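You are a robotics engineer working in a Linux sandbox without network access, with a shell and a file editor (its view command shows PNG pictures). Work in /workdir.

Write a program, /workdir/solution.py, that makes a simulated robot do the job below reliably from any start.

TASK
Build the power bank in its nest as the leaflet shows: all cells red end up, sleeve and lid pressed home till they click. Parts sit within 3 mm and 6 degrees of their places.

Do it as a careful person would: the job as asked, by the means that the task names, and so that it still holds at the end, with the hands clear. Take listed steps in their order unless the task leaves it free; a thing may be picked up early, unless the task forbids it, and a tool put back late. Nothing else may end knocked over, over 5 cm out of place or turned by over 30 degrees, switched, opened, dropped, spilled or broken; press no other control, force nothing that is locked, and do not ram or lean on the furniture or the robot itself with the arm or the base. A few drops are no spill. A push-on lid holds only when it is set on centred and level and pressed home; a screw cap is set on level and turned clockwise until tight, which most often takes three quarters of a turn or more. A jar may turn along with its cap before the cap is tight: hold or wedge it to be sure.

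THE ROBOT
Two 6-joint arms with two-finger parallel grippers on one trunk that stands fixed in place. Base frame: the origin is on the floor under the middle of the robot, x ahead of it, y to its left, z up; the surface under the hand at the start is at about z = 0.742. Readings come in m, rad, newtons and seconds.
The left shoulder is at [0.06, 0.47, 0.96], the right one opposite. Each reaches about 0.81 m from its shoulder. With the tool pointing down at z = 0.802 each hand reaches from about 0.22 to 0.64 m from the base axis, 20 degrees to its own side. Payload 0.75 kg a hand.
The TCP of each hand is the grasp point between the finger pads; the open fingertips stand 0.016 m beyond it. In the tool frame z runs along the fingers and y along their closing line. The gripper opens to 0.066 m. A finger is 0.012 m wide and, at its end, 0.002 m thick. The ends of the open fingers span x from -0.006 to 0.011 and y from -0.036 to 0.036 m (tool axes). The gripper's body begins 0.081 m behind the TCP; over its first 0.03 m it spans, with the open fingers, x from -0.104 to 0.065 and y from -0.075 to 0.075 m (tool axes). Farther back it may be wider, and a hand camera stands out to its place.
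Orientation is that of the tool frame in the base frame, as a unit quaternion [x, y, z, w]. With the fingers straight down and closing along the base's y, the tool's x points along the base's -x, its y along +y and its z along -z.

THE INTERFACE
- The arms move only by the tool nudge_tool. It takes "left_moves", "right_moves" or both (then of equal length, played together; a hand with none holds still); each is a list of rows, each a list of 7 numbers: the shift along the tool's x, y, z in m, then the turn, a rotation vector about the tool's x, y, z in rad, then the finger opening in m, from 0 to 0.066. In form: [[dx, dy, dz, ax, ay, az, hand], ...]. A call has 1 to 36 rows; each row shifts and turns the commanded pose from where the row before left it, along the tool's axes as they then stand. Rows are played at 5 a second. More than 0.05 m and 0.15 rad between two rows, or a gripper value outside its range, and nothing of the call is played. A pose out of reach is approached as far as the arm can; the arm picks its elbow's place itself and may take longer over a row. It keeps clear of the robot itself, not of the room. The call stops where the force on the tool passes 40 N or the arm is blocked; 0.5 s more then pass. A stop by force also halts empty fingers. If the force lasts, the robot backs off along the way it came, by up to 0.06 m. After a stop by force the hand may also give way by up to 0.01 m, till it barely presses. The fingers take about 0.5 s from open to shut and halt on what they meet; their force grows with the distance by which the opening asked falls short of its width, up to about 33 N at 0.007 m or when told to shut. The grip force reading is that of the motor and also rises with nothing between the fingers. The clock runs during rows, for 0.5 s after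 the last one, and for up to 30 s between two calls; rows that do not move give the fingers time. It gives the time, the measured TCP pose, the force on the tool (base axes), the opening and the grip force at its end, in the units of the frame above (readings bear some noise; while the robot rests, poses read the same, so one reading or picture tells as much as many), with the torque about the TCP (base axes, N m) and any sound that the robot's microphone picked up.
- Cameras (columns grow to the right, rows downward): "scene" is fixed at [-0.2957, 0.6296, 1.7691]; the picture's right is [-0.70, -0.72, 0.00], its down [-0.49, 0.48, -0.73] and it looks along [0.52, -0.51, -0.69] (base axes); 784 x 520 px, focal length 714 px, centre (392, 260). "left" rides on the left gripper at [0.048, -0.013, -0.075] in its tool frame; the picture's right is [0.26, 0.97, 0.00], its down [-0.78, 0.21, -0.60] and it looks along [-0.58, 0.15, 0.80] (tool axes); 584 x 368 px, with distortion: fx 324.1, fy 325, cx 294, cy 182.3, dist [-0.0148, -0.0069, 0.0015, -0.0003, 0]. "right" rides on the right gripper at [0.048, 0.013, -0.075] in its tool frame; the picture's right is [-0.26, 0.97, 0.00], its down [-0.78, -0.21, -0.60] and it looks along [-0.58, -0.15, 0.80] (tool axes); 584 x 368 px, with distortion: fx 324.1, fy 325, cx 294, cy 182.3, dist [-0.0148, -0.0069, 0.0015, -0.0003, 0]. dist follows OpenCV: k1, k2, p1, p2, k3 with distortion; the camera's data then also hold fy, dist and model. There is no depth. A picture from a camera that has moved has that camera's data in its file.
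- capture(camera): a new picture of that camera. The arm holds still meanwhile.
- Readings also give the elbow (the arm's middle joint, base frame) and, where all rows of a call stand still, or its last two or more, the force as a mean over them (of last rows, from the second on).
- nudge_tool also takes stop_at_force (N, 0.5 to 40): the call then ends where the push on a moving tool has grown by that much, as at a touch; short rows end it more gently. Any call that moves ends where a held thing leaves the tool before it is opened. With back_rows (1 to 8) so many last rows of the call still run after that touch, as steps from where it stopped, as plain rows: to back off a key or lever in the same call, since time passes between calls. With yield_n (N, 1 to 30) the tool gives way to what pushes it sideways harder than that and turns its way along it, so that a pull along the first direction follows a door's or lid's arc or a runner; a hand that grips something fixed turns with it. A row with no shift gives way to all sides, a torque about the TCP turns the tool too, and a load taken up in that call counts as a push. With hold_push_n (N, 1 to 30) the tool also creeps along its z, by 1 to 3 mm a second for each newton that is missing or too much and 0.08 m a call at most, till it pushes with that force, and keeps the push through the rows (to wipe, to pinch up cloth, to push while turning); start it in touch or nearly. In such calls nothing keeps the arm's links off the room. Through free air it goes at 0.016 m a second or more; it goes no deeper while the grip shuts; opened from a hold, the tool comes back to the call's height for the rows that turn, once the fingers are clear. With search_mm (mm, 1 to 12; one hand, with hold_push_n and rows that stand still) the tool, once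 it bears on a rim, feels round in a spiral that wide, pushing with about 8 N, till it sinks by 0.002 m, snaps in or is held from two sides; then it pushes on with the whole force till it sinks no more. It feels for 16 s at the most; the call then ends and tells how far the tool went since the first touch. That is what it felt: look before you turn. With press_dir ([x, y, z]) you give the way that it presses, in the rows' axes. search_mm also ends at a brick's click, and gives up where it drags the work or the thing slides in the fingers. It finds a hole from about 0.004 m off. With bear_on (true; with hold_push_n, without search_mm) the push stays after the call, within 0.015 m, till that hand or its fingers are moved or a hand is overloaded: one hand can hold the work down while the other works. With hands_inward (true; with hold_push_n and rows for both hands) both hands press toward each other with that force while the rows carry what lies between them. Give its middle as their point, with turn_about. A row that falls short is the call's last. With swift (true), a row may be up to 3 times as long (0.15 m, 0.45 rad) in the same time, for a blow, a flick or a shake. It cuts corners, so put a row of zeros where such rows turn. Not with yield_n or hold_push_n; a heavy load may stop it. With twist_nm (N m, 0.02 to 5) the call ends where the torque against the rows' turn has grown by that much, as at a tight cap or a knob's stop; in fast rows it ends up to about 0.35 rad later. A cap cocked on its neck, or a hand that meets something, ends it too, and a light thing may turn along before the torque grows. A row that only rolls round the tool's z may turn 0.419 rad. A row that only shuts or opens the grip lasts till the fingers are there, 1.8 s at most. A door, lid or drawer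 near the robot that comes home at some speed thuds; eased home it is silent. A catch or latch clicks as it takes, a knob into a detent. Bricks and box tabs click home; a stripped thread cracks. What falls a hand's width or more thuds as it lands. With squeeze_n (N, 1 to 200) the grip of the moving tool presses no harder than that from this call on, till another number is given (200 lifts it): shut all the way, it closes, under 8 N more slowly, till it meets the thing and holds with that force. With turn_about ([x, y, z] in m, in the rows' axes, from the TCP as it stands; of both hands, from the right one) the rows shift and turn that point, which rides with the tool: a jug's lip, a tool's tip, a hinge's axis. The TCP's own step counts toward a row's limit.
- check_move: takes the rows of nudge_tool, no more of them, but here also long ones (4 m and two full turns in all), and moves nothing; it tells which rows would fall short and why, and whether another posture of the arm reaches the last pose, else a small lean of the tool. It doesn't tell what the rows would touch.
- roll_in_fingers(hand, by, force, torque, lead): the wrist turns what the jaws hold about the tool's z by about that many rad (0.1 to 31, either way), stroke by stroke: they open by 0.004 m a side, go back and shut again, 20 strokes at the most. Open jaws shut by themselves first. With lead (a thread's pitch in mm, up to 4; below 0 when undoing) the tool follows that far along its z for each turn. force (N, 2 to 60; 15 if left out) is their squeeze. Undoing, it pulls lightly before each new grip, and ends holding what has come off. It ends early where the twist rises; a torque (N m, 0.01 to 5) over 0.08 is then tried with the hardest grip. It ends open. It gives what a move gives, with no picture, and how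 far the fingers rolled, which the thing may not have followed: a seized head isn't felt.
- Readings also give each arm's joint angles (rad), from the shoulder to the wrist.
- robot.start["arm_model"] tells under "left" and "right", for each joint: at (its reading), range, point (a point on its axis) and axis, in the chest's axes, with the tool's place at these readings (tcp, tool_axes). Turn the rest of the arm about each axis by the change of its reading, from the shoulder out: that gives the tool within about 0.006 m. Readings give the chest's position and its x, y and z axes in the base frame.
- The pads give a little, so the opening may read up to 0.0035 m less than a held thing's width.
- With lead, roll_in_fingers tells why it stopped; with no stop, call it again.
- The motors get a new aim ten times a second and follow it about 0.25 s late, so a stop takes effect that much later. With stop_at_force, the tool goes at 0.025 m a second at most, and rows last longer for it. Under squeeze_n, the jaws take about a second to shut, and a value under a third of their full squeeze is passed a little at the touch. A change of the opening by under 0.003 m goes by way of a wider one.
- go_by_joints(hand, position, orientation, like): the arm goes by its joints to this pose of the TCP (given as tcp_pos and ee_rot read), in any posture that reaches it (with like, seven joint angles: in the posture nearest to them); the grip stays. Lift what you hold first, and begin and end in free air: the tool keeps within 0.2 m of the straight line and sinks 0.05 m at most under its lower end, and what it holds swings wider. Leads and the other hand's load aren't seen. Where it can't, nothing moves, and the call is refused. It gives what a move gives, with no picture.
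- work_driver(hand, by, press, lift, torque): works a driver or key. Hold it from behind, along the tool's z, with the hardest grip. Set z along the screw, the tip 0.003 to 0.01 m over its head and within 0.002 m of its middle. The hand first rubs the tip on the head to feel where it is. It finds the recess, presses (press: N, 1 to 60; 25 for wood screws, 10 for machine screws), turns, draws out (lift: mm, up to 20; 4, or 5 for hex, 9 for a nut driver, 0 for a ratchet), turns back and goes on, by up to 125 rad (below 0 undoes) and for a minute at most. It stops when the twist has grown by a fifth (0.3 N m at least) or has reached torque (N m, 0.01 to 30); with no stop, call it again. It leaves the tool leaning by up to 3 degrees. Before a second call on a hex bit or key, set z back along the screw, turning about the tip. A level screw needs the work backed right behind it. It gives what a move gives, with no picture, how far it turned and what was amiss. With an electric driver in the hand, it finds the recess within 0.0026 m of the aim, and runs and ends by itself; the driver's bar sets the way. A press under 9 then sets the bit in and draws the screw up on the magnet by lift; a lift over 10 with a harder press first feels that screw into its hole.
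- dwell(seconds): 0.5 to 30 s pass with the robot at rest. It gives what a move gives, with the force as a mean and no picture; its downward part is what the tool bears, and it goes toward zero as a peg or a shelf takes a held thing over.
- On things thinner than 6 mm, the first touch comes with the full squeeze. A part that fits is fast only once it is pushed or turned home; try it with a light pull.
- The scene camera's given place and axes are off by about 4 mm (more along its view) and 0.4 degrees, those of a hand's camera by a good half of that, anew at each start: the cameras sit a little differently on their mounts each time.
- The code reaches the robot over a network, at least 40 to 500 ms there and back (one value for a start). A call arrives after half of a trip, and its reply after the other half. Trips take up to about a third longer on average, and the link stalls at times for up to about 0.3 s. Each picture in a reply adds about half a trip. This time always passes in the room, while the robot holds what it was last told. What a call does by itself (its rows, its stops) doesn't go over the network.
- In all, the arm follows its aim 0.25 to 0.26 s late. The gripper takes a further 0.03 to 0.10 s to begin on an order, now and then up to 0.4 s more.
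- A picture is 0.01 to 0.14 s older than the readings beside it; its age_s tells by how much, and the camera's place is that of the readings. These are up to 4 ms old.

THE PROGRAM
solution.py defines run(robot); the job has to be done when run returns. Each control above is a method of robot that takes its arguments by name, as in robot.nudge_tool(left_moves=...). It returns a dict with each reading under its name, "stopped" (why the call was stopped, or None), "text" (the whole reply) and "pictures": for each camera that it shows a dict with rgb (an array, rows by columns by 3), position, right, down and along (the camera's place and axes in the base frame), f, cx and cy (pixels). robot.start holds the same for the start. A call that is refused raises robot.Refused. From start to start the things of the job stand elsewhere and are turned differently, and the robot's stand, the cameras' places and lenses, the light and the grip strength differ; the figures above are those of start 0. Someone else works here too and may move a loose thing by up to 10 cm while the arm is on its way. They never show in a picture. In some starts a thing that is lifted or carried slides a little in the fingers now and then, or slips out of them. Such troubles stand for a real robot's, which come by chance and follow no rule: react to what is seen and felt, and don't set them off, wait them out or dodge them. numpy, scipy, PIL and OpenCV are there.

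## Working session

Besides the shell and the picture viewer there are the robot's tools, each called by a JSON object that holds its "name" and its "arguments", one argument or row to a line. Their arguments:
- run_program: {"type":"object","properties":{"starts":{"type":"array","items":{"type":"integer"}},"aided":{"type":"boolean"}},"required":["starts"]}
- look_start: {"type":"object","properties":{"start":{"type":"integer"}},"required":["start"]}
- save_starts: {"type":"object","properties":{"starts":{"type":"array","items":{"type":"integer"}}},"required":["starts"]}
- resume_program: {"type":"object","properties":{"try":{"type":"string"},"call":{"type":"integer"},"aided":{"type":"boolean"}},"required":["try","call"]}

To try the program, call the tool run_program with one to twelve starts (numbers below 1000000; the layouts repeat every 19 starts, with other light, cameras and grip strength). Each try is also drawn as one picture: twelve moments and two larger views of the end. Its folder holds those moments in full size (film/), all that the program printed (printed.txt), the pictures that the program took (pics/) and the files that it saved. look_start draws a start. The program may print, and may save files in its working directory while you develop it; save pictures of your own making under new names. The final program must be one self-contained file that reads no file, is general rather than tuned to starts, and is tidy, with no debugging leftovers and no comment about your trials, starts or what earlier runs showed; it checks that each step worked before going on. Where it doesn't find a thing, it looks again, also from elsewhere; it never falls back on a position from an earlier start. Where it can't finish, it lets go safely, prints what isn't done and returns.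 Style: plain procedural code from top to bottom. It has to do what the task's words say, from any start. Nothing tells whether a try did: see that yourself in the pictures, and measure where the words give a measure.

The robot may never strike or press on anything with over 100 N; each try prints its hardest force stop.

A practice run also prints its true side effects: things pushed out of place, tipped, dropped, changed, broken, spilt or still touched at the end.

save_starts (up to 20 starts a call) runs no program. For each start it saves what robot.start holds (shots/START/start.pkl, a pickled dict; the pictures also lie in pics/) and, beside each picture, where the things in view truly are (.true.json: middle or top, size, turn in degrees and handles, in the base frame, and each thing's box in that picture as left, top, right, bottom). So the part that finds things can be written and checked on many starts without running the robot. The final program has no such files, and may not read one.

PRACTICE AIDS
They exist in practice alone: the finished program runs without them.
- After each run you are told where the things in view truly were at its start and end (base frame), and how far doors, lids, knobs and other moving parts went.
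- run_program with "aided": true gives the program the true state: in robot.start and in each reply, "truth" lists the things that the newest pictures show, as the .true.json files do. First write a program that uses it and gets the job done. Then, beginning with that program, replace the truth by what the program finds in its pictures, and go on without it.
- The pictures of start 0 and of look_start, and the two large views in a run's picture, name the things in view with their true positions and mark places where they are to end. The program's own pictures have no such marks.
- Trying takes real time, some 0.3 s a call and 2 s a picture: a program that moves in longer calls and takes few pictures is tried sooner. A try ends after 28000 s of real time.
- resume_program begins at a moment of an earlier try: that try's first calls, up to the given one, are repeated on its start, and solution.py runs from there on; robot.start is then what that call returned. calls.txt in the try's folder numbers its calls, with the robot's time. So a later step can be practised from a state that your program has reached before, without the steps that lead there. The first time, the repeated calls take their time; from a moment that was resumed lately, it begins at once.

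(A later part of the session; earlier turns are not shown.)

```bash
cd /workdir; cat src/g_motion.py src/h_look.py src/i_room.py
```

```text
# ----------------------------------------------------------------------------
# Motion. The command (`aim`) is kept as motor angles. Friction and weight make
# each joint trail it by an amount that depends on the way the joint last moved.
# ----------------------------------------------------------------------------

class Trouble(Exception):
    """A step did not work out and has to be looked at and tried again."""


def wrist_reach(arm, joints):
    return size((chain(arm.hand, joints)[2][3] - SHOULDER[arm.hand])[:2])


def play_of(arm, joints):
    """How far the command leads each joint while that moves backward, and forward."""
    raising = -75 * wrist_reach(arm, joints)
    return np.array([[-2.5, raising, -13, -2.5, -4, -2.5], [2.5, -6, 2, 2.5, 3, 2.5]]) * 1e-3


def take_reading(job, reply):
    for arm in job.arms.values():
        set_joints(job, arm, joints_read(reply, arm.hand))
        arm.gap = reply[arm.hand + "_opening"]
    job.reply = reply
    job.clicks += any(sound in str(reply.get("heard")) for sound in ("snap", "click"))


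def send(job, arm, rows, **options):
    """Plays rows; after a stop the command is no longer known exactly."""
    rows = [[float(x) for x in row] + [float(arm.opening)] for row in rows]
    for first in range(0, len(rows), 36):
        take_reading(job, job.robot.nudge_tool(**{arm.hand + "_moves": rows[first:first + 36]}, **options))
        if job.reply["stopped"]:
            arm.aim, arm.aim_known = arm.joints + play_of(arm, arm.joints).mean(axis=0), False
            raise Trouble(f"the {arm.hand} arm was stopped: {job.reply['stopped']}")


def play(job, arm, aims, stride=35 * MM, rest=0, **options):
    """Moves the command through the given motor angles, at most `stride` a row."""
    rows = []
    for aim in aims:
        for n in itertools.count(1):
            poses = [tool_at(arm.hand, q) for q in np.linspace(arm.aim, aim, n + 1)]
            steps = [step_between(np.eye(4), inv(A) @ B) for A, B in itertools.pairwise(poses)]
            if all(size(step[:3]) < stride and size(step[3:]) < 0.145 for step in steps):
                break
        rows, arm.aim = rows + steps, aim
    send(job, arm, rows + [np.zeros(6)] * rest, **options)


def regain_aim(job, arm):
    """Makes the command known again, by naming the pose in which the arm stands."""
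    aim = arm.joints + play_of(arm, arm.joints).mean(axis=0)
    T = tool_at(arm.hand, aim)
    take_reading(job, job.robot.go_by_joints(hand=arm.hand, position=T[:3, 3].tolist(),
                                             orientation=Rotation.from_matrix(T[:3, :3]).as_quat().tolist()))
    arm.aim, arm.aim_known = aim, True


def follow(job, arm, path, **options):
    """Takes the joints through the waypoints, with the command leading each by its play."""
    aims, lead = [], arm.aim - arm.joints
    for before, joints in itertools.pairwise([arm.joints, *path]):
        if np.isnan(joints).any():
            raise Trouble("the place is out of reach")
        backward, forward = play_of(arm, joints)
        lead = np.select([joints > before + 0.002, joints < before - 0.002], [forward, backward], lead)
        aims.append(joints + lead)
    play(job, arm, aims, **options)


def shift_aim(job, arm, shift, stride=12 * MM, **options):
    """Shifts the command without turning it, which is the steadiest way for the arm to move."""
    aim = joints_for(arm.hand, moved(tool_at(arm.hand, arm.aim), shift))
    if np.isnan(aim).any():
        raise Trouble("the place is out of reach")
    n = int(size(shift) / stride) + 1
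    row = np.r_[shift @ tool_at(arm.hand, arm.aim)[:3, :3] / n, 0, 0, 0]
    arm.aim = aim
    send(job, arm, [row] * n, **options)


def steer(job, arm, miss, sink):
    """One small step down and against a level miss. It takes up the waist's play at once,
    and it adds nothing where the command already strains against an obstacle."""
    axes = about_z(arm.joints[0])
    outward, across, _ = 0.65 * np.clip(np.r_[miss[:2], 0] @ axes, -4 * MM, 4 * MM)
    lead, (backward, forward) = arm.aim - arm.joints, play_of(arm, arm.joints)
    reach = wrist_reach(arm, arm.joints)
    if abs(across) > 0.25 * MM:
        across += np.sign(across) * max(0.7 * forward[0] - np.sign(across) * lead[0], 0) * reach
    across = np.clip(across, min((-0.008 - lead[0]) * reach, 0), max((0.008 - lead[0]) * reach, 0))
    outward = np.clip(outward, -4 * MM * (lead[2] < forward[2] + 0.012), 4 * MM * (lead[2] > backward[2] - 0.01))
    shift_aim(job, arm, axes @ (outward, across, -sink))


def bearing(arm):
    """How far the tool stands above where it would hang in free air: about 0.6 N a millimetre."""
    above = tool_at(arm.hand, arm.joints)[2, 3] - tool_at(arm.hand, arm.aim)[2, 3]
    return above - 3.5 * MM + 0.013 * wrist_reach(arm, arm.joints)


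def slacken(job, arm):
    """Takes the strain out of the command, so that the arm does not spring aside when it is freed."""
    play(job, arm, [arm.joints + play_of(arm, arm.joints).mean(axis=0)], stride=8 * MM)


def set_opening(job, arm, opening, **options):
    arm.opening = float(np.clip(opening, 0, WIDE_OPEN))
    send(job, arm, [np.zeros(6)], **options)
# ----------------------------------------------------------------------------
# Looking: every picture keeps the things in it, and the arm's errors, up to date.
# ----------------------------------------------------------------------------

def known(job):
    return [thing for thing in job.things if thing.pose is not None]


def middle_of(thing):
    return apply(pose_of(thing), thing.form["middle"])


def blinds_for(job, view, thing=None):
    """What may hide a thing in this view: the fingers and all other things."""
    jaws = (view.jaws, view.pose @ inv(view.arm.mount), MM)
    return [jaws] + [(other.form, pose_of(other), 0.3 * MM) for other in known(job) if other is not thing]


def take_view(job, arm):
    view = view_of(job.robot.capture(camera=arm.hand)["pictures"][arm.hand])
    set_joints(job, arm, joints_near(arm.hand, arm.joints, view.stated @ inv(arm.stated_mount), 1e-4))
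    view.arm, view.joints, view.pose, view.fits = arm, arm.joints, tool_pose(arm) @ arm.mount, {}
    view.jaws = jaws_shape(round(arm.gap / MM))
    return view


def track(job, view, thing, blinds):
    """Fits a thing where it is expected. A fit that counts goes into the filter."""
    rows = errors_in_view(job, view.arm, thing)
    spread = 2 * rows @ job.spread @ rows.T + spread_of(0.3, 0.2)
    fit = locate(view, thing.form, pose_of(thing), spread, blinds)
    if fit:
        vague = np.trace(spread[:3, :3]) > (12 * MM) ** 2
        fit.counts = fit.support > (thing.good if vague else thing.fair) and fit.shown > (0.6 if vague else 0.15)
        if fit.counts:
            absorb(job, view, thing, fit)
    return fit


def look(job, arm, things):
    view = take_view(job, arm)
    for thing in things:
        if thing.pose is not None:
            view.fits[thing.name] = track(job, view, thing, blinds_for(job, view, thing))
    return view


def confirmed(view, thing):
    fit = view.fits.get(thing.name)
    return bool(fit) and fit.counts
# ----------------------------------------------------------------------------
# Room: how near the hand comes to things, and paths that keep clear of them.
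# ----------------------------------------------------------------------------

CRUISE = TABLE + 120 * MM


def cloud_of(things):
    return np.vstack([np.zeros((0, 3))] + [apply(thing.pose, thing.cloud) for thing in things if not thing.holder])


def load_of(job, arm):
    return next((thing for thing in job.things if thing.holder is arm), None)


def bodies_at(job, arm, tool, opening):
    """The shapes that move with the tool, each with its pose."""
    load = load_of(job, arm)
    gap = load.width if load else opening
    return [(HAND, tool), (jaws_shape(round(gap / MM)), tool)] + ([(load.form, tool @ load.pose)] if load else [])


def lowest_of(bodies):
    return min(apply(T, form["corners"])[:, 2].min() for form, T in bodies)


def room_at(job, arm, joints, cloud):
    bodies = bodies_at(job, arm, tool_pose(arm, joints), arm.opening)
    return min(lowest_of(bodies) - TABLE, *(distance_to(form, T, cloud) for form, T in bodies))


def room_along(job, arm, start, end, cloud):
    steps = int(np.abs(end - start) @ (30, 30, 25, 10, 10, 6)) + 2
    return min(room_at(job, arm, joints, cloud) for joints in np.linspace(start, end, steps)[1:])


def ways_out(job, arm, joints):
    """Postures near these joints with the hand at cruising height or above, more and more drawn in."""
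    postures = []
    for drawn_in, extra in ((0, 0), (0.3, 0.02), (0, 0.07), (0.7, 0.06), (1.2, 0.1)):
        q = np.clip(joints + drawn_in * np.array([0, -0.6, 1, 0, -0.3, 0]), LOWEST + 0.1, HIGHEST - 0.1)
        while q[1] > -1 and lowest_of(bodies_at(job, arm, tool_pose(arm, q), arm.opening)) < CRUISE + extra:
            q[1] -= 0.03
        postures.append(q)
    return postures


def path_to(job, arm, end):
    """Waypoints to the motor angles `end`: the first path with ample room, or else the roomiest."""
    start, cloud = arm.joints, cloud_of(known(job))
    enough = min(20 * MM, 0.8 * room_at(job, arm, start, cloud), 0.8 * room_at(job, arm, end, cloud))
    if np.abs(end - start).max() < 0.25 and room_along(job, arm, start, end, cloud) >= enough:
        return [end]
    outs = [(q, room_along(job, arm, start, q, cloud)) for q in ways_out(job, arm, start)]
    ins = [(q, room_along(job, arm, q, end, cloud)) for q in ways_out(job, arm, end)]
    best, most = None, -np.inf
    for i, k in sorted(itertools.product(range(len(outs)), repeat=2), key=sum):
        room = min(outs[i][1], ins[k][1])
        if room > most:
            room = min(room, room_along(job, arm, outs[i][0], ins[k][0], cloud) - 5 * MM)
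        if room > most:
            best, most = [outs[i][0], ins[k][0], end], room
        if most >= enough:
            break
    if most < min(0, enough):
        raise Trouble("there is no free path")
    return best


def park_joints(arm):
    side = 1 if arm.hand == "left" else -1
    return np.array([-0.1 * side, -0.55, 2.25, 0, 1.3, 0])


def move_to(job, arm, joints):
    if np.isnan(joints).any():
        raise Trouble("the place is out of reach")
    if not arm.aim_known:
        regain_aim(job, arm)
    follow(job, arm, path_to(job, arm, joints), rest=1)


def park(job, arm):
    if size(arm.joints - park_joints(arm)) > 0.2:
        move_to(job, arm, park_joints(arm))


def travel(job, arm, tool):
    """Takes the tool to a pose in free air, with the other arm out of the way."""
    for other in job.arms.values():
        if other is not arm:
            park(job, other)
    move_to(job, arm, motor_angles(arm, tool))


def rise(job, arm, height):
    """Straight up, as far as the arm's reach allows."""
    tool = tool_pose(arm)
    path = motor_angles(arm, np.array([raised(tool, h) for h in np.linspace(0, height, 5)[1:]]))
    follow(job, arm, [joints for joints in path if joints[2] > ELBOW_CRANK + 0.1], stride=12 * MM, rest=1)
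```

```bash
cd /workdir; cat src/j_plan.py src/k_handle.py src/o_main.py
```

```text
# ----------------------------------------------------------------------------
# Planning: which hand, which grip, and whether the thing has to be set down on
# the way so that it can be gripped anew or by the other hand.
# ----------------------------------------------------------------------------

HOVER = 45 * MM
RELAY_COST = 9


def site(base, offset, entry=0.0, lift=0.0, cost=0.0):
    """A place for a thing: an offset from another thing, or a pose if `base` is None. The thing
    first meets something at `entry` above the place, and it is let go at `lift` above it."""
    return Record(base=base, offset=offset, entry=entry, lift=lift, cost=cost)


def pose_at(place):
    return place.base.pose @ place.offset if place.base else place.offset


def spins_of(thing):
    return np.array([level((0, 0, 0), k * 2 * np.pi / thing.folds) for k in range(thing.folds)])


def grips_of(thing):
    """Tool poses in the thing's frame with their costs. The jaws always close along its y."""
    grips, costs = [], []
    if thing.kind == "cell":
        for (rank, height), tilt, flip in itertools.product(enumerate(thing.tips), range(0, 131, 10), (0, np.pi)):
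            R = about_y(np.pi - tilt * DEG) @ about_z(flip)
            grips.append(pose(UP * (height + 4 * MM) - R @ (TIP - 4 * MM * UP), R))
            costs.append(0.5 * rank)
    else:
        offsets = (0,) if thing.folds == ROUND else range(-24, 25, 8)
        for (rank, height), tilt, flip, x in itertools.product(enumerate(thing.tips), range(-44, 45, 4),
                                                               (0, np.pi), offsets):
            R = about_y(np.pi - tilt * DEG) @ about_z(flip)
            grips.append(pose((x * MM, 0, height + TIP_HALF_WIDTH * abs(np.sin(tilt * DEG))) - R @ TIP, R))
            costs.append(1.5 * rank + (x / 13) ** 2)
    return np.array(grips), np.array(costs)


def posture_cost(arm, tools):
    """How awkward each tool pose is for the arm; infinite where it cannot be held above the table."""
    q = motor_angles(arm, tools)
    bend = np.maximum(q[..., 2] + arm.zeros[2] - ELBOW_CRANK, 0.01)
    tilt = np.arccos(np.clip(-tools[..., 2, 2], -1, 1))
    cost = (tilt / (45 * DEG)) ** 2 + (0.7 / bend) ** 2 + (0.35 / np.maximum(q[..., 4], 0.01)) ** 2
    lowest = (tools[..., 2, :3] @ HAND["corners"].T).min(axis=-1) + tools[..., 2, 3]
    fine = (q > LOWEST + 0.1).all(axis=-1) & (q < HIGHEST - 0.1).all(axis=-1) & (bend > 0.25) & (q[..., 4] > 0.2)
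    return np.where(fine & (lowest > TABLE + 10 * MM), cost, np.inf)


def opening_for(thing, margin):
    return min(thing.width + 2 * margin, WIDE_OPEN)


def crowding(thing, T, tool, margin, cloud):
    """The cost of the hand's nearness to things when it has `thing` at T between its open jaws."""
    jaws = jaws_shape(round(opening_for(thing, margin) / MM))
    if lowest_of([(jaws, tool)]) < TABLE + 0.5 * MM:
        return np.inf
    own = apply(T, thing.cloud)
    room = min(distance_to(HAND, tool, np.r_[cloud, own]) - 3 * MM, distance_to(jaws, tool, cloud))
    return (3 * MM / room) ** 1.5 if room > 0.8 * MM else np.inf


def plan(job, thing, goals, spots, obstacles):
    """The next leg of the cheapest way to one of the goals, or None if there is none.

    Costs are tabled by place, grip (with its hand) and spin. Nearness to other things is
    worked out only for the entries that the cheapest way would use."""
    grips, grip_costs = grips_of(thing)
    arms = [arm for arm in job.arms.values() for _ in grips]
    grips, grip_costs = np.r_[grips, grips], np.r_[grip_costs, grip_costs]
    if thing.holder:
        arms, grips, grip_costs = arms + [thing.holder], np.r_[grips, [inv(thing.pose)]], np.r_[grip_costs, 0]
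    spins, cloud = spins_of(thing), cloud_of(other for other in obstacles if other is not thing)
    places = [site(None, pose_of(thing))] + goals + spots
    poses = np.array([raised(pose_at(place), place.lift) for place in places])
    table = np.empty((len(places), len(grips), len(spins)))
    for arm in job.arms.values():
        own = np.array([other is arm for other in arms])
        for i, place in enumerate(places):
            tools = poses[i] @ spins @ grips[own, None]
            above = posture_cost(arm, raised(tools, place.entry - place.lift + HOVER))
            table[i, own] = (posture_cost(arm, tools) + 0.2 * above) * (2 if place.base else 1) + place.cost
    if thing.holder:
        table[0] = np.inf
        table[0, -1] = 0
    checked, best, first_spot = {(0, len(grips) - 1, 0)} if thing.holder else set(), table.min(axis=2), 1 + len(goals)
    while True:
        stops = [best[1:first_spot]]
        for _ in range(2 if spots else 0):
            onward = (best[first_spot:] + grip_costs + np.min(stops[-1], axis=0)).min(axis=1) + RELAY_COST
            stops.append(np.r_[best[1:first_spot], best[first_spot:] + onward[:, None]])
        way, total, i = [], None, 0
        for costs in stops[::-1]:
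            by_grip = best[i] + grip_costs + costs.min(axis=0)
            g = by_grip.argmin()
            total = total or by_grip[g]
            way += [(i, g, table[i, g].argmin())]
            i = 1 + costs[:, g].argmin()
            way += [(i, g, table[i, g].argmin())]
            if i < first_spot:
                break
        if not np.isfinite(total):
            return None
        if checked.issuperset(way):
            (_, g, before), (i, _, after) = way[:2]
            return Record(arm=arms[g], grip=spins[before] @ grips[g], place=places[i], spin=spins[after],
                          tool=poses[i] @ spins[after] @ grips[g], final=i < first_spot, cost=total)
        for i, g, s in set(way) - checked:
            checked.add((i, g, s))
            margin = 2 * MM if 0 < i < first_spot else 4 * MM
            table[i, g, s] += crowding(thing, poses[i], poses[i] @ spins[s] @ grips[g], margin, cloud)
            best[i, g] = table[i, g].min()
# ----------------------------------------------------------------------------
# Handling: picking up, lowering into a place, letting go.
# ----------------------------------------------------------------------------

SQUEEZE = 32
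LIGHT_PUSH, HARD_PUSH = 4 * MM, 28 * MM
FEEL_ROUND = np.array([(0, 0, 0), (0, 0, 0), (1, 0, 0), (-1, 0, 0), (0, 1, 0), (0, -1, 0)]) * 1.2 * MM


def free_axes(thing, T, shift, tilt, yaw):
    """A covariance for a thing at T that leaves out any turn about a round thing's own axis."""
    spread = spread_of(shift, (tilt, tilt, yaw))
    if thing.folds == ROUND:
        across = np.eye(3) - np.outer(T[:3, 2], T[:3, 2])
        spread[3:, 3:] = across @ spread[3:, 3:] @ across
    return spread


def lower(job, arm, miss_of, until, entry=None):
    """Lowers the tool till it is `until` above its goal or is held up, steering by the miss that
    `miss_of` tells, in short steps near the height `entry`. Gives the height that it has got to."""
    height, stuck = np.inf, 0
    for _ in range(60):
        miss, pressed = miss_of(), bearing(arm)
        stuck = stuck + 1 if pressed > 0.6 * LIGHT_PUSH and height + miss[2] < 0.4 * MM else 0
        height = -miss[2]
        TRACE(job, arm, miss, pressed)
        if height < until + 0.5 * MM or stuck > 2:
            break
        to_entry = height - (until if entry is None or height < entry - 2 * MM else entry)
        sink = min(np.clip(0.5 * to_entry, 2.5 * MM, 8 * MM), LIGHT_PUSH - pressed, height - until + 0.5 * MM)
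        steer(job, arm, miss, max(sink, -MM))
    return -miss_of()[2]


def come_down_to(job, arm, tool):
    follow(job, arm, [motor_angles(arm, tool)], stride=15 * MM)


def pick_up(job, arm, thing, grip):
    def miss():
        return apply(thing.pose @ grip, TIP) - apply(tool_pose(arm), TIP)

    clear = max(apply(thing.pose, thing.form["corners"])[:, 2].max() - apply(thing.pose @ grip, TIP)[2], 0)
    arm.opening = WIDE_OPEN
    travel(job, arm, raised(thing.pose @ grip, clear + HOVER))
    doubt(job, thing, free_axes(thing, thing.pose, (3, 3, 0.5), 0.3, 3))
    if not confirmed(look(job, arm, [thing]), thing):
        raise Trouble(f"the {thing.kind} is not where it was")
    come_down_to(job, arm, raised(thing.pose @ grip, clear + 28 * MM))
    come_down_to(job, arm, raised(thing.pose @ grip, clear + 14 * MM))
    if not confirmed(look(job, arm, [thing]), thing):
        raise Trouble(f"the {thing.kind} is not where it was")
    arm.opening = opening_for(thing, 4 * MM)
    if lower(job, arm, miss, 0) > 2 * MM:
        raise Trouble(f"the fingers do not get round the {thing.kind}")
    set_opening(job, arm, 0, squeeze_n=SQUEEZE)
    if abs(arm.gap - thing.width + MM) > 3 * MM:
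        raise Trouble(f"the {thing.kind} is not in the fingers")
    take_hold(job, arm, thing)
    rise(job, arm, HOVER)
    check_load(job, arm, thing)


def take_hold(job, arm, thing):
    """The jaws centre the thing and square it to their closing line; the rest stays as it was seen."""
    held = inv(tool_pose(arm)) @ thing.pose
    if thing.folds == ROUND:
        held = moved(held, np.r_[0, 0, 0, np.cross(held[:3, 2], unit(held[:3, 2] * (1, 0, 1)))])
    else:
        held = moved(held, np.r_[0, 0, 0, np.cross(held[:3, 1], np.array([0, np.sign(held[1, 1]), 0]))])
    held[1, 3] = 0
    believe(job, thing, held, spread_of((0, 0.3, 0), (0.4, 0, 0.4)) + slide_in_jaws(thing, held, 1, 1.5), arm)


def slide_in_jaws(thing, held, shift, angle):
    """The covariance of a slide along the pads, and of a swing about the line between them."""
    X = carried_to(TIP, held[:3, 3])
    return X @ spread_of((shift, 0.05, shift), (0.05, angle, 0.05)) @ X.T


def check_load(job, arm, thing, others=()):
    """Sees how the thing now sits in the fingers."""
    doubt(job, thing, slide_in_jaws(thing, thing.pose, 0.5, 1))
    view = look(job, arm, [thing, *others])
    if not confirmed(view, thing):
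        doubt(job, thing, slide_in_jaws(thing, thing.pose, 4, 6))
        if not confirmed(look(job, arm, [thing]), thing):
            raise Trouble(f"the {thing.kind} does not show in the fingers")


def put_down(job, arm, thing, place, spin):
    """Lowers the held thing into a place. Where it meets the rim, it is lifted and tried a little aside."""
    def tool_goal():
        return pose_at(place) @ spin @ inv(thing.pose)

    def miss():
        return pose_at(place)[:3, 3] + aside - pose_of(thing)[:3, 3]

    around = landmarks(job, place)
    travel(job, arm, raised(tool_goal(), place.entry + HOVER))
    check_load(job, arm, thing, around)
    come_down_to(job, arm, raised(tool_goal(), place.entry + 30 * MM))
    for aside in FEEL_ROUND:
        come_down_to(job, arm, raised(tool_goal(), place.entry + 17 * MM))
        check_load(job, arm, thing, around)
        lower(job, arm, miss, place.entry + 6 * MM)
        if place.base:
            look(job, arm, [thing, *around])
        height = lower(job, arm, miss, place.lift or -MM, place.entry)
        if height < place.lift + 2 * MM or height < place.entry - 4 * MM:
            return height
        rise(job, arm, 28 * MM)
    raise Trouble(f"the {thing.kind} does not go into its place")


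def landmarks(job, place):
    return [job.nest] + [place.base] * (place.base is not job.nest) if place.base else []


def press_home(job, arm, miss_of, clicks):
    """Pushes harder and harder till there have been more than `clicks` clicks; tells whether there were."""
    for _ in range(12):
        if job.clicks > clicks or bearing(arm) > HARD_PUSH:
            break
        steer(job, arm, miss_of(), 4 * MM)
        TRACE(job, arm, miss_of(), bearing(arm))
    return job.clicks > clicks


def let_go(job, arm, thing, place):
    """Opens as wide as there is room, with the arm slack so that it does not spring aside."""
    if not place.lift:
        slacken(job, arm)
    tool, cloud = tool_pose(arm), cloud_of(known(job))
    openings = [opening_for(thing, margin * MM) for margin in (8, 6, 4, 3, 2)]
    rooms = [distance_to(jaws_shape(round(opening / MM)), tool, cloud, 2 * MM) for opening in openings]
    set_opening(job, arm, openings[np.argmax(np.array(rooms) >= min(1.5 * MM, rooms[-1]))])
    spread = free_axes(thing, pose_at(place), (0.6, 0.6, 0.3), 0.3, 0.8)
    if place.base:
        believe_on(job, thing, place.base, place.offset, spread)
    else:
        believe(job, thing, raised(pose_of(thing), place.offset[2, 3] - pose_of(thing)[2, 3]), spread)
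    rise(job, arm, HOVER)
    set_opening(job, arm, WIDE_OPEN)
# ----------------------------------------------------------------------------
# The job.
# ----------------------------------------------------------------------------

def begin(robot):
    """The records of both arms and of all things. Each camera's mount is trued up on its own fingers."""
    names = [name for kind in KINDS for name in ([f"cell {k + 1}" for k in range(6)] if kind == "cell" else [kind])]
    job = Record(robot=robot, arms={}, things=[], clicks=0, faced=[], dice=np.random.default_rng(0),
                 spread=block_diag(ARM_SPREAD, ARM_SPREAD, np.zeros((6 * len(names) + 6,) * 2)),
                 mat=np.zeros(GROUND.shape[:2], bool), unseen=np.ones(GROUND.shape[:2]))
    for k, name in enumerate(names + ["leaflet"]):
        sort = name.split()[0]
        job.things.append(Record(name=name, kind=sort, pose=None, holder=None, built=False, slot=48 + 6 * k,
                                 **vars(KINDS.get(sort) or kind(leaflet_shape(), "pale"))))
    job.named = {thing.name: thing for thing in job.things}
    for k, hand in enumerate(HANDS):
        joints = joints_read(robot.start, hand)
        mount = inv(tool_at(hand, joints)) @ view_of(robot.start["pictures"][hand]).stated
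        job.arms[hand] = Record(hand=hand, slot=24 * k, joints=joints, zeros=np.zeros(6), mount=mount,
                                stated_mount=mount, base=np.eye(4), wobble=np.zeros(6), aim=joints,
                                aim_known=False, opening=WIDE_OPEN, gap=robot.start[hand + "_opening"])
    for arm in job.arms.values():
        view = take_view(job, arm)
        track(job, view, Record(form=view.jaws, pose=np.eye(4), holder=arm, slot=None, fair=0.6, good=0.6), [])
        arm.tint = finger_tint(view)
    return job
```

```bash
cd /workdir; cat src/l_find.py src/m_search.py
```

```text
# ----------------------------------------------------------------------------
# Finding things: rough poses from colours and outlines, then a fit of the shape.
# ----------------------------------------------------------------------------

WORK_AREA = np.array([(0.16, -0.66), (0.8, 0.58)])
LYING = pose(np.array([-32.5, 0, 9.15]) * MM, about_y(np.pi / 2))
UNSEEN = 0.4
COLOURS = {  # lowest and highest hue, saturation and value
    "red": ((-20, 0.12, 0.2), (17, 1, 9)),
    "orange": ((12, 0.3, 0.45), (44, 1, 9)),
    "yellow": ((36, 0.25, 0.35), (66, 1, 9)),
    "green": ((120, 0.15, 0.08), (172, 1, 9)),
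    "teal": ((168, 0.4, 0.04), (203, 1, 9)),
    "mat": ((198, 0.3, 0.12), (220, 0.85, 9)),
    "blue": ((214, 0.2, 0.3), (245, 1, 9)),
    "ground": ((-30, 0.25, 0.12), (330, 1, 9)),
    "dark": ((-30, 0, 0), (330, 0.28, 0.65)),
    "grey": ((-30, 0, 0.1), (330, 0.28, 9)),
    "pale": ((-30, 0, 0.4), (330, 0.28, 9)),
}


def ground(pitch):
    xs, ys = (np.arange(low, high, pitch) for low, high in WORK_AREA.T)
    return np.array(np.meshgrid(xs, ys, TABLE, indexing="ij"))[..., 0].transpose(1, 2, 0)


def finger_tint(view):
    """The camera's colour cast, read off the black fingers."""
    pixels = project(view, apply(tool_pose(view.arm), cloud_on(view.jaws)))
    colours = sample(view.rgb, pixels[None, in_picture(view, pixels)])[0] + 1.0
    return np.median(colours / colours.mean(axis=1, keepdims=True), axis=0).astype("f4")


def colour_map(view, colour):
    """1 where the picture has this colour, 0 where it has not, and UNSEEN on the fingers and the border."""
    if colour not in view.colours:
        hsv = cv2.cvtColor(cv2.GaussianBlur(view.rgb, (0, 0), 0.6) / (255 * view.arm.tint), cv2.COLOR_RGB2HSV)
        hsv[..., 0] = (hsv[..., 0] + 30) % 360 - 30
        shares = cv2.inRange(hsv, *np.array(COLOURS[colour], float)).astype("f4") / 255
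        for corners in view.jaws["solids"]:
            pixels = project(view, apply(view.pose @ inv(view.arm.mount), corners[corners[:, 2] > -60 * MM]))
            cv2.fillConvexPoly(shares, cv2.convexHull(pixels.astype("i4")), UNSEEN)
        shares[(0, -1), :] = shares[:, (0, -1)] = UNSEEN
        view.colours[colour] = shares
    return view.colours[colour]


def share_of(view, colour, points):
    """For each row of points, the share that has this colour."""
    return pick(colour_map(view, colour), project(view, points)).mean(axis=-1)


def in_range(view, thing, points):
    return np.linalg.norm(points - view.pose[:3, 3], axis=-1) < 0.45 + 2 * thing.form["radius"]


def laid_out(spots, points):
    """The points, turned and shifted for each of the spots (x, y, yaw)."""
    flat = (points[:, 0] + 1j * points[:, 1]) * np.exp(1j * spots[:, 2:]) + spots[:, :1] + 1j * spots[:, 1:2]
    return np.stack([flat.real, flat.imag, np.broadcast_to(points[:, 2], flat.shape)], axis=-1)


def spots_round(spots, steps):
    return (spots[:, None] + np.array(list(itertools.product((-1, 0, 1), repeat=3))) * steps).reshape(-1, 3)


def colour_score(view, thing, stance, spots):
    middle = thing.form["middle"]
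    body = middle + 0.75 * (some_of(thing.cloud, 14) - middle)
    score = share_of(view, thing.colour, laid_out(spots, apply(stance, body)))
    for colour, points in thing.marks if stance[2, 2] > 0.5 else ():
        score *= np.minimum(2 * share_of(view, colour, laid_out(spots, apply(stance, points))), 1)
    return score


def outline_score(view, thing, stance, spots, slack):
    eye = apply(inv(stance), UP * 2)
    rows = edges_seen_from(thing.form, eye)
    rows = some_of(rows[~hidden(thing.form, np.eye(4), eye, rows[:, :3])], 48)
    pixels = project(view, laid_out(spots, apply(stance, rows[:, :3])))
    tangents = project(view, laid_out(spots, apply(stance, rows[:, :3] + MM * rows[:, 3:6]))) - pixels
    layer = np.round(np.arctan2(tangents[..., 0], -tangents[..., 1]) * BEARINGS / (2 * np.pi)).astype(int)
    return pick(evidence_maps(view, slack), pixels, BEARINGS + layer % BEARINGS) @ rows[:, 10] / (255 * rows[:, 10].sum())


def best_apart(spots, scores, apart, count):
    """The best of the spots, no two of which are nearer to each other than `apart` on all axes."""
    best, scores = [], scores.copy()
    while len(best) < count and scores.max(initial=0) > 0:
        best.append(scores.argmax())
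        away = spots - spots[best[-1]]
        scores[(np.abs(np.c_[away[:, :2], wrap(away[:, 2])]) < apart).all(axis=1)] = 0
    return best


def rough_poses(view, thing, stance, blinds, count):
    """Where things of this kind may stand in the picture, the likeliest first."""
    pitch = max(4 * MM, thing.form["radius"] / 10)
    turns = 2 * np.pi / (thing.folds if stance[2, 2] > 0.5 else 2)
    steps = np.array([pitch, pitch, min(turns, max(pitch / thing.form["radius"] * 2, 10 * DEG))])
    middles = ground(pitch).reshape(-1, 3) * (1, 1, 0) + apply(stance, thing.form["middle"])
    near = pick(cv2.dilate(colour_map(view, thing.colour), np.ones((7, 7))), project(view, middles)) > 0.5
    middles = middles[near & in_range(view, thing, middles)]
    middles = middles[unhidden(view, middles, blinds)]
    yaws = np.arange(0, turns - 0.01, steps[2])
    spots = some_of(np.c_[np.repeat(middles[:, :2], len(yaws), axis=0), np.tile(yaws, len(middles))], 30000)
    for slack, keep in ((4, 60), (3, 30), (2, count)):
        scores = colour_score(view, thing, stance, spots)
        order = np.argsort(-scores)[:min(np.sum(scores > 0.45), 6000)]
        spots, scores = spots[order], scores[order] * outline_score(view, thing, stance, spots[order], slack)
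        best = best_apart(spots, scores, (2.5 * pitch, 2.5 * pitch, 0.5), keep)
        found, steps = [(scores[k], level((*spots[k, :2], 0), spots[k, 2]) @ stance) for k in best], steps / 2
        spots = spots_round(spots[best], steps)
    return found


def end_over_end(T):
    return T @ pose(UP * 65 * MM, about_y(np.pi))


def red_end_seen(view, T, blinds):
    """Whether the top of a cell at T is its red end; None if the picture shows neither end well."""
    facing = unit(view.pose[:3, 3] - T[:3, 3]) @ T[:3, 2]
    points = apply(T if facing > 0 else end_over_end(T), ring(0, 0, 12, 64.5)[0][1][:, :3])
    points = points[unhidden(view, points, blinds)]
    if abs(facing) < 0.3 or len(points) < 6:
        return None
    red, green = (share_of(view, colour, points) for colour in ("red", "green"))
    return facing > 0 if red > 0.3 else facing < 0 if green > 0.8 and red == 0 else None


def at_rest(thing, T, shift, yaw):
    """What is known of a thing found at T: it rests on something, and a lying one may lean on something."""
    if tilt_of(T) < 0.5:
        return free_axes(thing, T, (shift, shift, thing.foot[1] / MM), 0.5, yaw)
    return free_axes(thing, T, (shift, shift, 4), 4, yaw)


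def first_fit(job, view, thing, T, blinds):
    """Fits a thing near a rough pose, whose distance is less sure than its direction."""
    thing.pose = T
    rows = errors_in_view(job, view.arm, thing)[:, :48]
    ray = unit(middle_of(thing) - view.pose[:3, 3])
    across = (np.eye(3) - np.outer(ray, ray)) @ carried_to(T[:3, 3], middle_of(thing))[:3]
    thing.pose = None
    spread = rows @ job.spread[:48, :48] @ rows.T + at_rest(thing, T, 60, 6) + spread_of(0.1, 0.1)
    spread = np.linalg.inv(np.linalg.inv(spread) + across.T @ across / (2 * MM + thing.form["radius"] / 30) ** 2)
    return locate(view, thing.form, T, spread, blinds)


def overlaps(job, thing, T):
    """Whether a thing at T would stand where another one is."""
    middle = thing.form["middle"]
    core = apply(T, middle + 0.6 * (some_of(thing.cloud, 60) - middle))
    for other in known(job):
        local = apply(inv(pose_of(other)), core)
        inside = ((local > other.form["low"]) & (local < other.form["high"])).all(axis=1)
        if inside.mean() > 0.4 and (other.kind, thing.kind) not in (("stand", "cell"), ("nest", "cell")):
            return True
    return False


def proposals(job, view, thing):
    """Good fits of a thing in this picture, each with its rough pose. A cell is taken for a lying one only if none stands there."""
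    blinds, fits = blinds_for(job, view), []
    for stance in [np.eye(4)] + [LYING] * (thing.kind == "cell"):
        for score, T in rough_poses(view, thing, raised(stance, TABLE + thing.foot[0]), blinds, 4):
            if stance is LYING and red_end_seen(view, T, blinds) == False:
                T = end_over_end(T)
            fit = score > 0.3 and first_fit(job, view, thing, T, blinds)
            good, whole = (0.75, 0.9) if stance is LYING else (thing.good, 0.85 if thing.kind == "stand" else 0.6)
            if fit and fit.support > good and fit.shown > whole and not overlaps(job, thing, fit.pose):
                fits.append((fit, T, thing))
        if fits:
            break
    return fits


def discover(job, view):
    """Looks in a picture for all things whose place is not known. Where two would fit, the better fit wins."""
    while True:
        missing = {thing.kind: thing for thing in job.things if thing.pose is None and thing.kind in KINDS}
        found = [proposal for thing in missing.values() for proposal in proposals(job, view, thing)]
        if not found:
            return
        fit, T, thing = max(found, key=lambda proposal: proposal[0].support)
        believe(job, thing, T, at_rest(thing, T, 60, 30))
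        absorb(job, view, thing, fit)
        thing.sightings, thing.misses, thing.ends_known = [], 0, thing.kind != "cell"
        note_sighting(job, view, thing)


def note_sighting(job, view, thing):
    thing.sightings.append(unit(middle_of(thing) - view.pose[:3, 3]))
    right_way = red_end_seen(view, thing.pose, blinds_for(job, view, thing)) if thing.kind == "cell" else None
    if right_way is not None:
        thing.ends_known = True
        if not right_way:
            believe(job, thing, end_over_end(thing.pose), at_rest(thing, thing.pose, 3, 3))


def find_leaflet(job, views):
    """The leaflet stands where its margins look pale in all pictures, and the table shows round its foot."""
    def agreement(spots, gap):
        def on_face(x, z):
            return x * MM, (z * 96 / 265 - 96) * MM, z * MM + TABLE

        along, heights = np.linspace(-190, 190, 12), np.linspace(10, 70, 4)
        inside = [on_face(x, gap) for x in along] + [on_face(k * (210 - gap), z) for k in SIDES for z in heights]
        outside = [(x * MM, (-96 - gap) * MM, TABLE) for x in along]
        outside += [on_face(k * (210 + gap), z) for k in SIDES for z in heights]
        inside, outside = laid_out(spots, np.array(inside)), laid_out(spots, np.array(outside))
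        return sum(share_of(view, "pale", inside) + share_of(view, "ground", outside) for view in views)

    for view in views:
        view.pose = tool_pose(view.arm, view.joints) @ view.arm.mount
    steps = np.array([24 * MM, 24 * MM, 8 * DEG])
    spots = np.array([(x, y, yaw) for x, y, _ in ground(steps[0]).reshape(-1, 3) if x > 0.4
                      for yaw in np.arange(-138 * DEG, -41 * DEG, steps[2])])
    for gap in (18, 10, 5, 3):
        best, steps = spots[np.argsort(-agreement(spots, gap))[:12]], steps / 2
        spots = spots_round(best, steps)
    return level((*best[0, :2], TABLE - 2 * MM), best[0, 2])
# ----------------------------------------------------------------------------
# Searching: where to point a camera, and what to conclude from what it shows.
# ----------------------------------------------------------------------------

PITCH = 10 * MM
GROUND = ground(PITCH)
FIRST_VIEWS = (  # the point looked at, heading and slant in degrees, and distance; for the left arm
    ((0.42, 0.10), -15, 33, 0.40), ((0.28, 0.08), -20, 18, 0.35), ((0.30, 0.34), 0, 15, 0.35),
    ((0.43, 0.34), 0, 28, 0.37), ((0.59, 0.32), 0, 42, 0.42), ((0.60, 0.10), -10, 48, 0.55))


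def loose_things(job):
    return [thing for thing in known(job) if thing.width and not thing.holder and not thing.built]


def is_sure(thing):
    """A thing is surely there once it has been seen from two directions."""
    return thing.ends_known and (np.array(thing.sightings) @ thing.sightings[0]).min() < np.cos(10 * DEG)


def lose(job, thing):
    """Forgets where a thing is; the search for it will begin there."""
    job.unseen = np.maximum(job.unseen, 0.2 + np.exp(-(np.linalg.norm(GROUND - middle_of(thing), axis=2) / 0.15) ** 2))
    thing.pose = thing.holder = None


def note_ground(job, view):
    """Keeps the maps of where bare mat is, and of where nobody has looked yet."""
    points = GROUND.reshape(-1, 3)
    blinds = [(form, T, 4 * MM) for form, T, _ in blinds_for(job, view)]
    away = np.linalg.norm(points - view.pose[:3, 3], axis=1)
    seen = unhidden(view, points, blinds) & (away < 0.5)
    job.mat.flat[seen] = share_of(view, "mat", points[seen, None]) > 0.5
    job.unseen.flat[seen] *= away[seen] * 1.2


def take_stock(job, arm):
    """One picture of the table: confirms things, forgets those that are not there, and finds new ones."""
    things = [thing for thing in known(job) if thing.kind in ("nest", "stand")] + loose_things(job)
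    view = look(job, arm, things)
    for thing in things:
        fit = view.fits[thing.name]
        if fit and fit.shown > 0.6 and in_range(view, thing, middle_of(thing)):
            if fit.counts and fit.support > thing.good - 0.1:
                note_sighting(job, view, thing)
            elif fit.shown > 0.8 and not fit.counts and not thing.built:
                thing.misses += 1
        if thing.misses >= min(len(thing.sightings), 2):
            lose(job, thing)
    discover(job, view)
    note_ground(job, view)
    return view


def camera_toward(target, heading, slant, distance):
    """A camera pose that shows the target in the part of the picture that the fingers leave free."""
    ray = about_z(heading) @ about_y(np.pi - slant) @ UP
    return pose(target - distance * ray, about_z(heading) @ about_y(np.pi - slant - 17 * DEG) @ about_z(np.pi / 2))


def face(job, target, distance, thing=None):
    """Takes a free hand to where its camera sees the target, from a direction not yet tried; gives its arm."""
    cameras = np.array([camera_toward(target, heading * DEG, slant * DEG, distance * farther)
                        for heading in range(0, 360, 20) for slant in (8, 22, 36, 50) for farther in (1, 1.3)])
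    rays = unit(target - cameras[:, :3, 3])
    shunned = [ray for point, ray in job.faced[-30:] if size(point - target) < 0.04] + (thing.sightings if thing else [])
    costs = sum(3 * np.exp((rays @ ray - 1) / 0.03) for ray in shunned) + np.tile((0, 1), len(rays) // 2)
    if thing and not thing.ends_known:
        costs = costs + 5 * (np.abs(rays @ thing.pose[:3, 2]) < 0.5)
    options = []
    for arm in job.arms.values():
        tools = cameras @ inv(arm.mount)
        effort = 0.3 * np.linalg.norm(motor_angles(arm, tools) - arm.joints, axis=1) + posture_cost(arm, tools)
        options += [(cost, arm, tool, ray) for cost, tool, ray in zip(costs + effort, tools, rays)
                    if np.isfinite(cost) and not load_of(job, arm)]
    cloud, others = cloud_of(known(job)), [other for other in known(job) if other is not thing]
    for _, arm, tool, ray in sorted(options, key=lambda option: option[0]):
        eye = (tool @ arm.mount)[:3, 3]
        if (not any(hidden(other.form, pose_of(other), eye, target[None] - 12 * MM * ray, 3 * MM) for other in others)
                and room_at(job, arm, motor_angles(arm, tool), cloud) > 25 * MM):
            job.faced.append((target, ray))
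            arm.opening = WIDE_OPEN
            travel(job, arm, tool)
            return arm
    return None


def least_seen(job):
    """The patch of open table that most needs a look."""
    points = GROUND.reshape(-1, 3)
    for thing in known(job):
        job.unseen.flat[hidden(thing.form, pose_of(thing), middle_of(thing) + 3 * UP, points, 4 * MM)] = 0
    beside_mat = cv2.distanceTransform(np.uint8(~job.mat), cv2.DIST_L2, 3) * PITCH
    need = cv2.GaussianBlur(job.unseen ** 2 / (1 + (beside_mat / 0.12) ** 2), (0, 0), 2.5)
    return points[need.argmax()]


def search(job, most=40):
    """Looks round till every thing has been found and seen from two sides, with so many pictures at most."""
    for _ in range(most):
        thing = next((thing for thing in known(job) if thing.kind in KINDS and not is_sure(thing)), None)
        if thing:
            arm, sightings = face(job, middle_of(thing), 0.17 + thing.form["radius"], thing), len(thing.sightings)
            if arm:
                take_stock(job, arm)
            if thing.pose is not None and len(thing.sightings) == sightings:
                thing.misses += 0.5
                if thing.misses >= 1.5:
                    lose(job, thing)
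        elif all(thing.pose is not None for thing in job.things if thing.kind != "stand"):
            return
        else:
            target = least_seen(job)
            arm = face(job, target + 5 * MM * UP, 0.28)
            if arm:
                take_stock(job, arm)
            job.unseen[np.linalg.norm(GROUND - target, axis=2) < 0.04] *= 0.5


def survey(job):
    """A first look from high above the near edge of the table, where nothing tall can be in the way."""
    views = []
    for arm, side in zip(job.arms.values(), SIDES):
        for (x, y), heading, slant, distance in FIRST_VIEWS:
            camera = camera_toward(np.array([x, side * y, TABLE]), side * heading * DEG, slant * DEG, distance)
            travel(job, arm, camera @ inv(arm.mount))
            views.append(take_stock(job, arm))
    leaflet, T = job.named["leaflet"], find_leaflet(job, views)
    for thing in known(job):
        if hidden(leaflet.form, T, views[-1].pose[:3, 3], middle_of(thing)[None], -10 * MM) and not is_sure(thing):
            lose(job, thing)
    if job.named["nest"].pose is None:
        believe(job, leaflet, T, spread_of(0, 0))
    else:
        believe_on(job, leaflet, job.named["nest"], inv(job.named["nest"].pose) @ T, spread_of(0, 0))
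```

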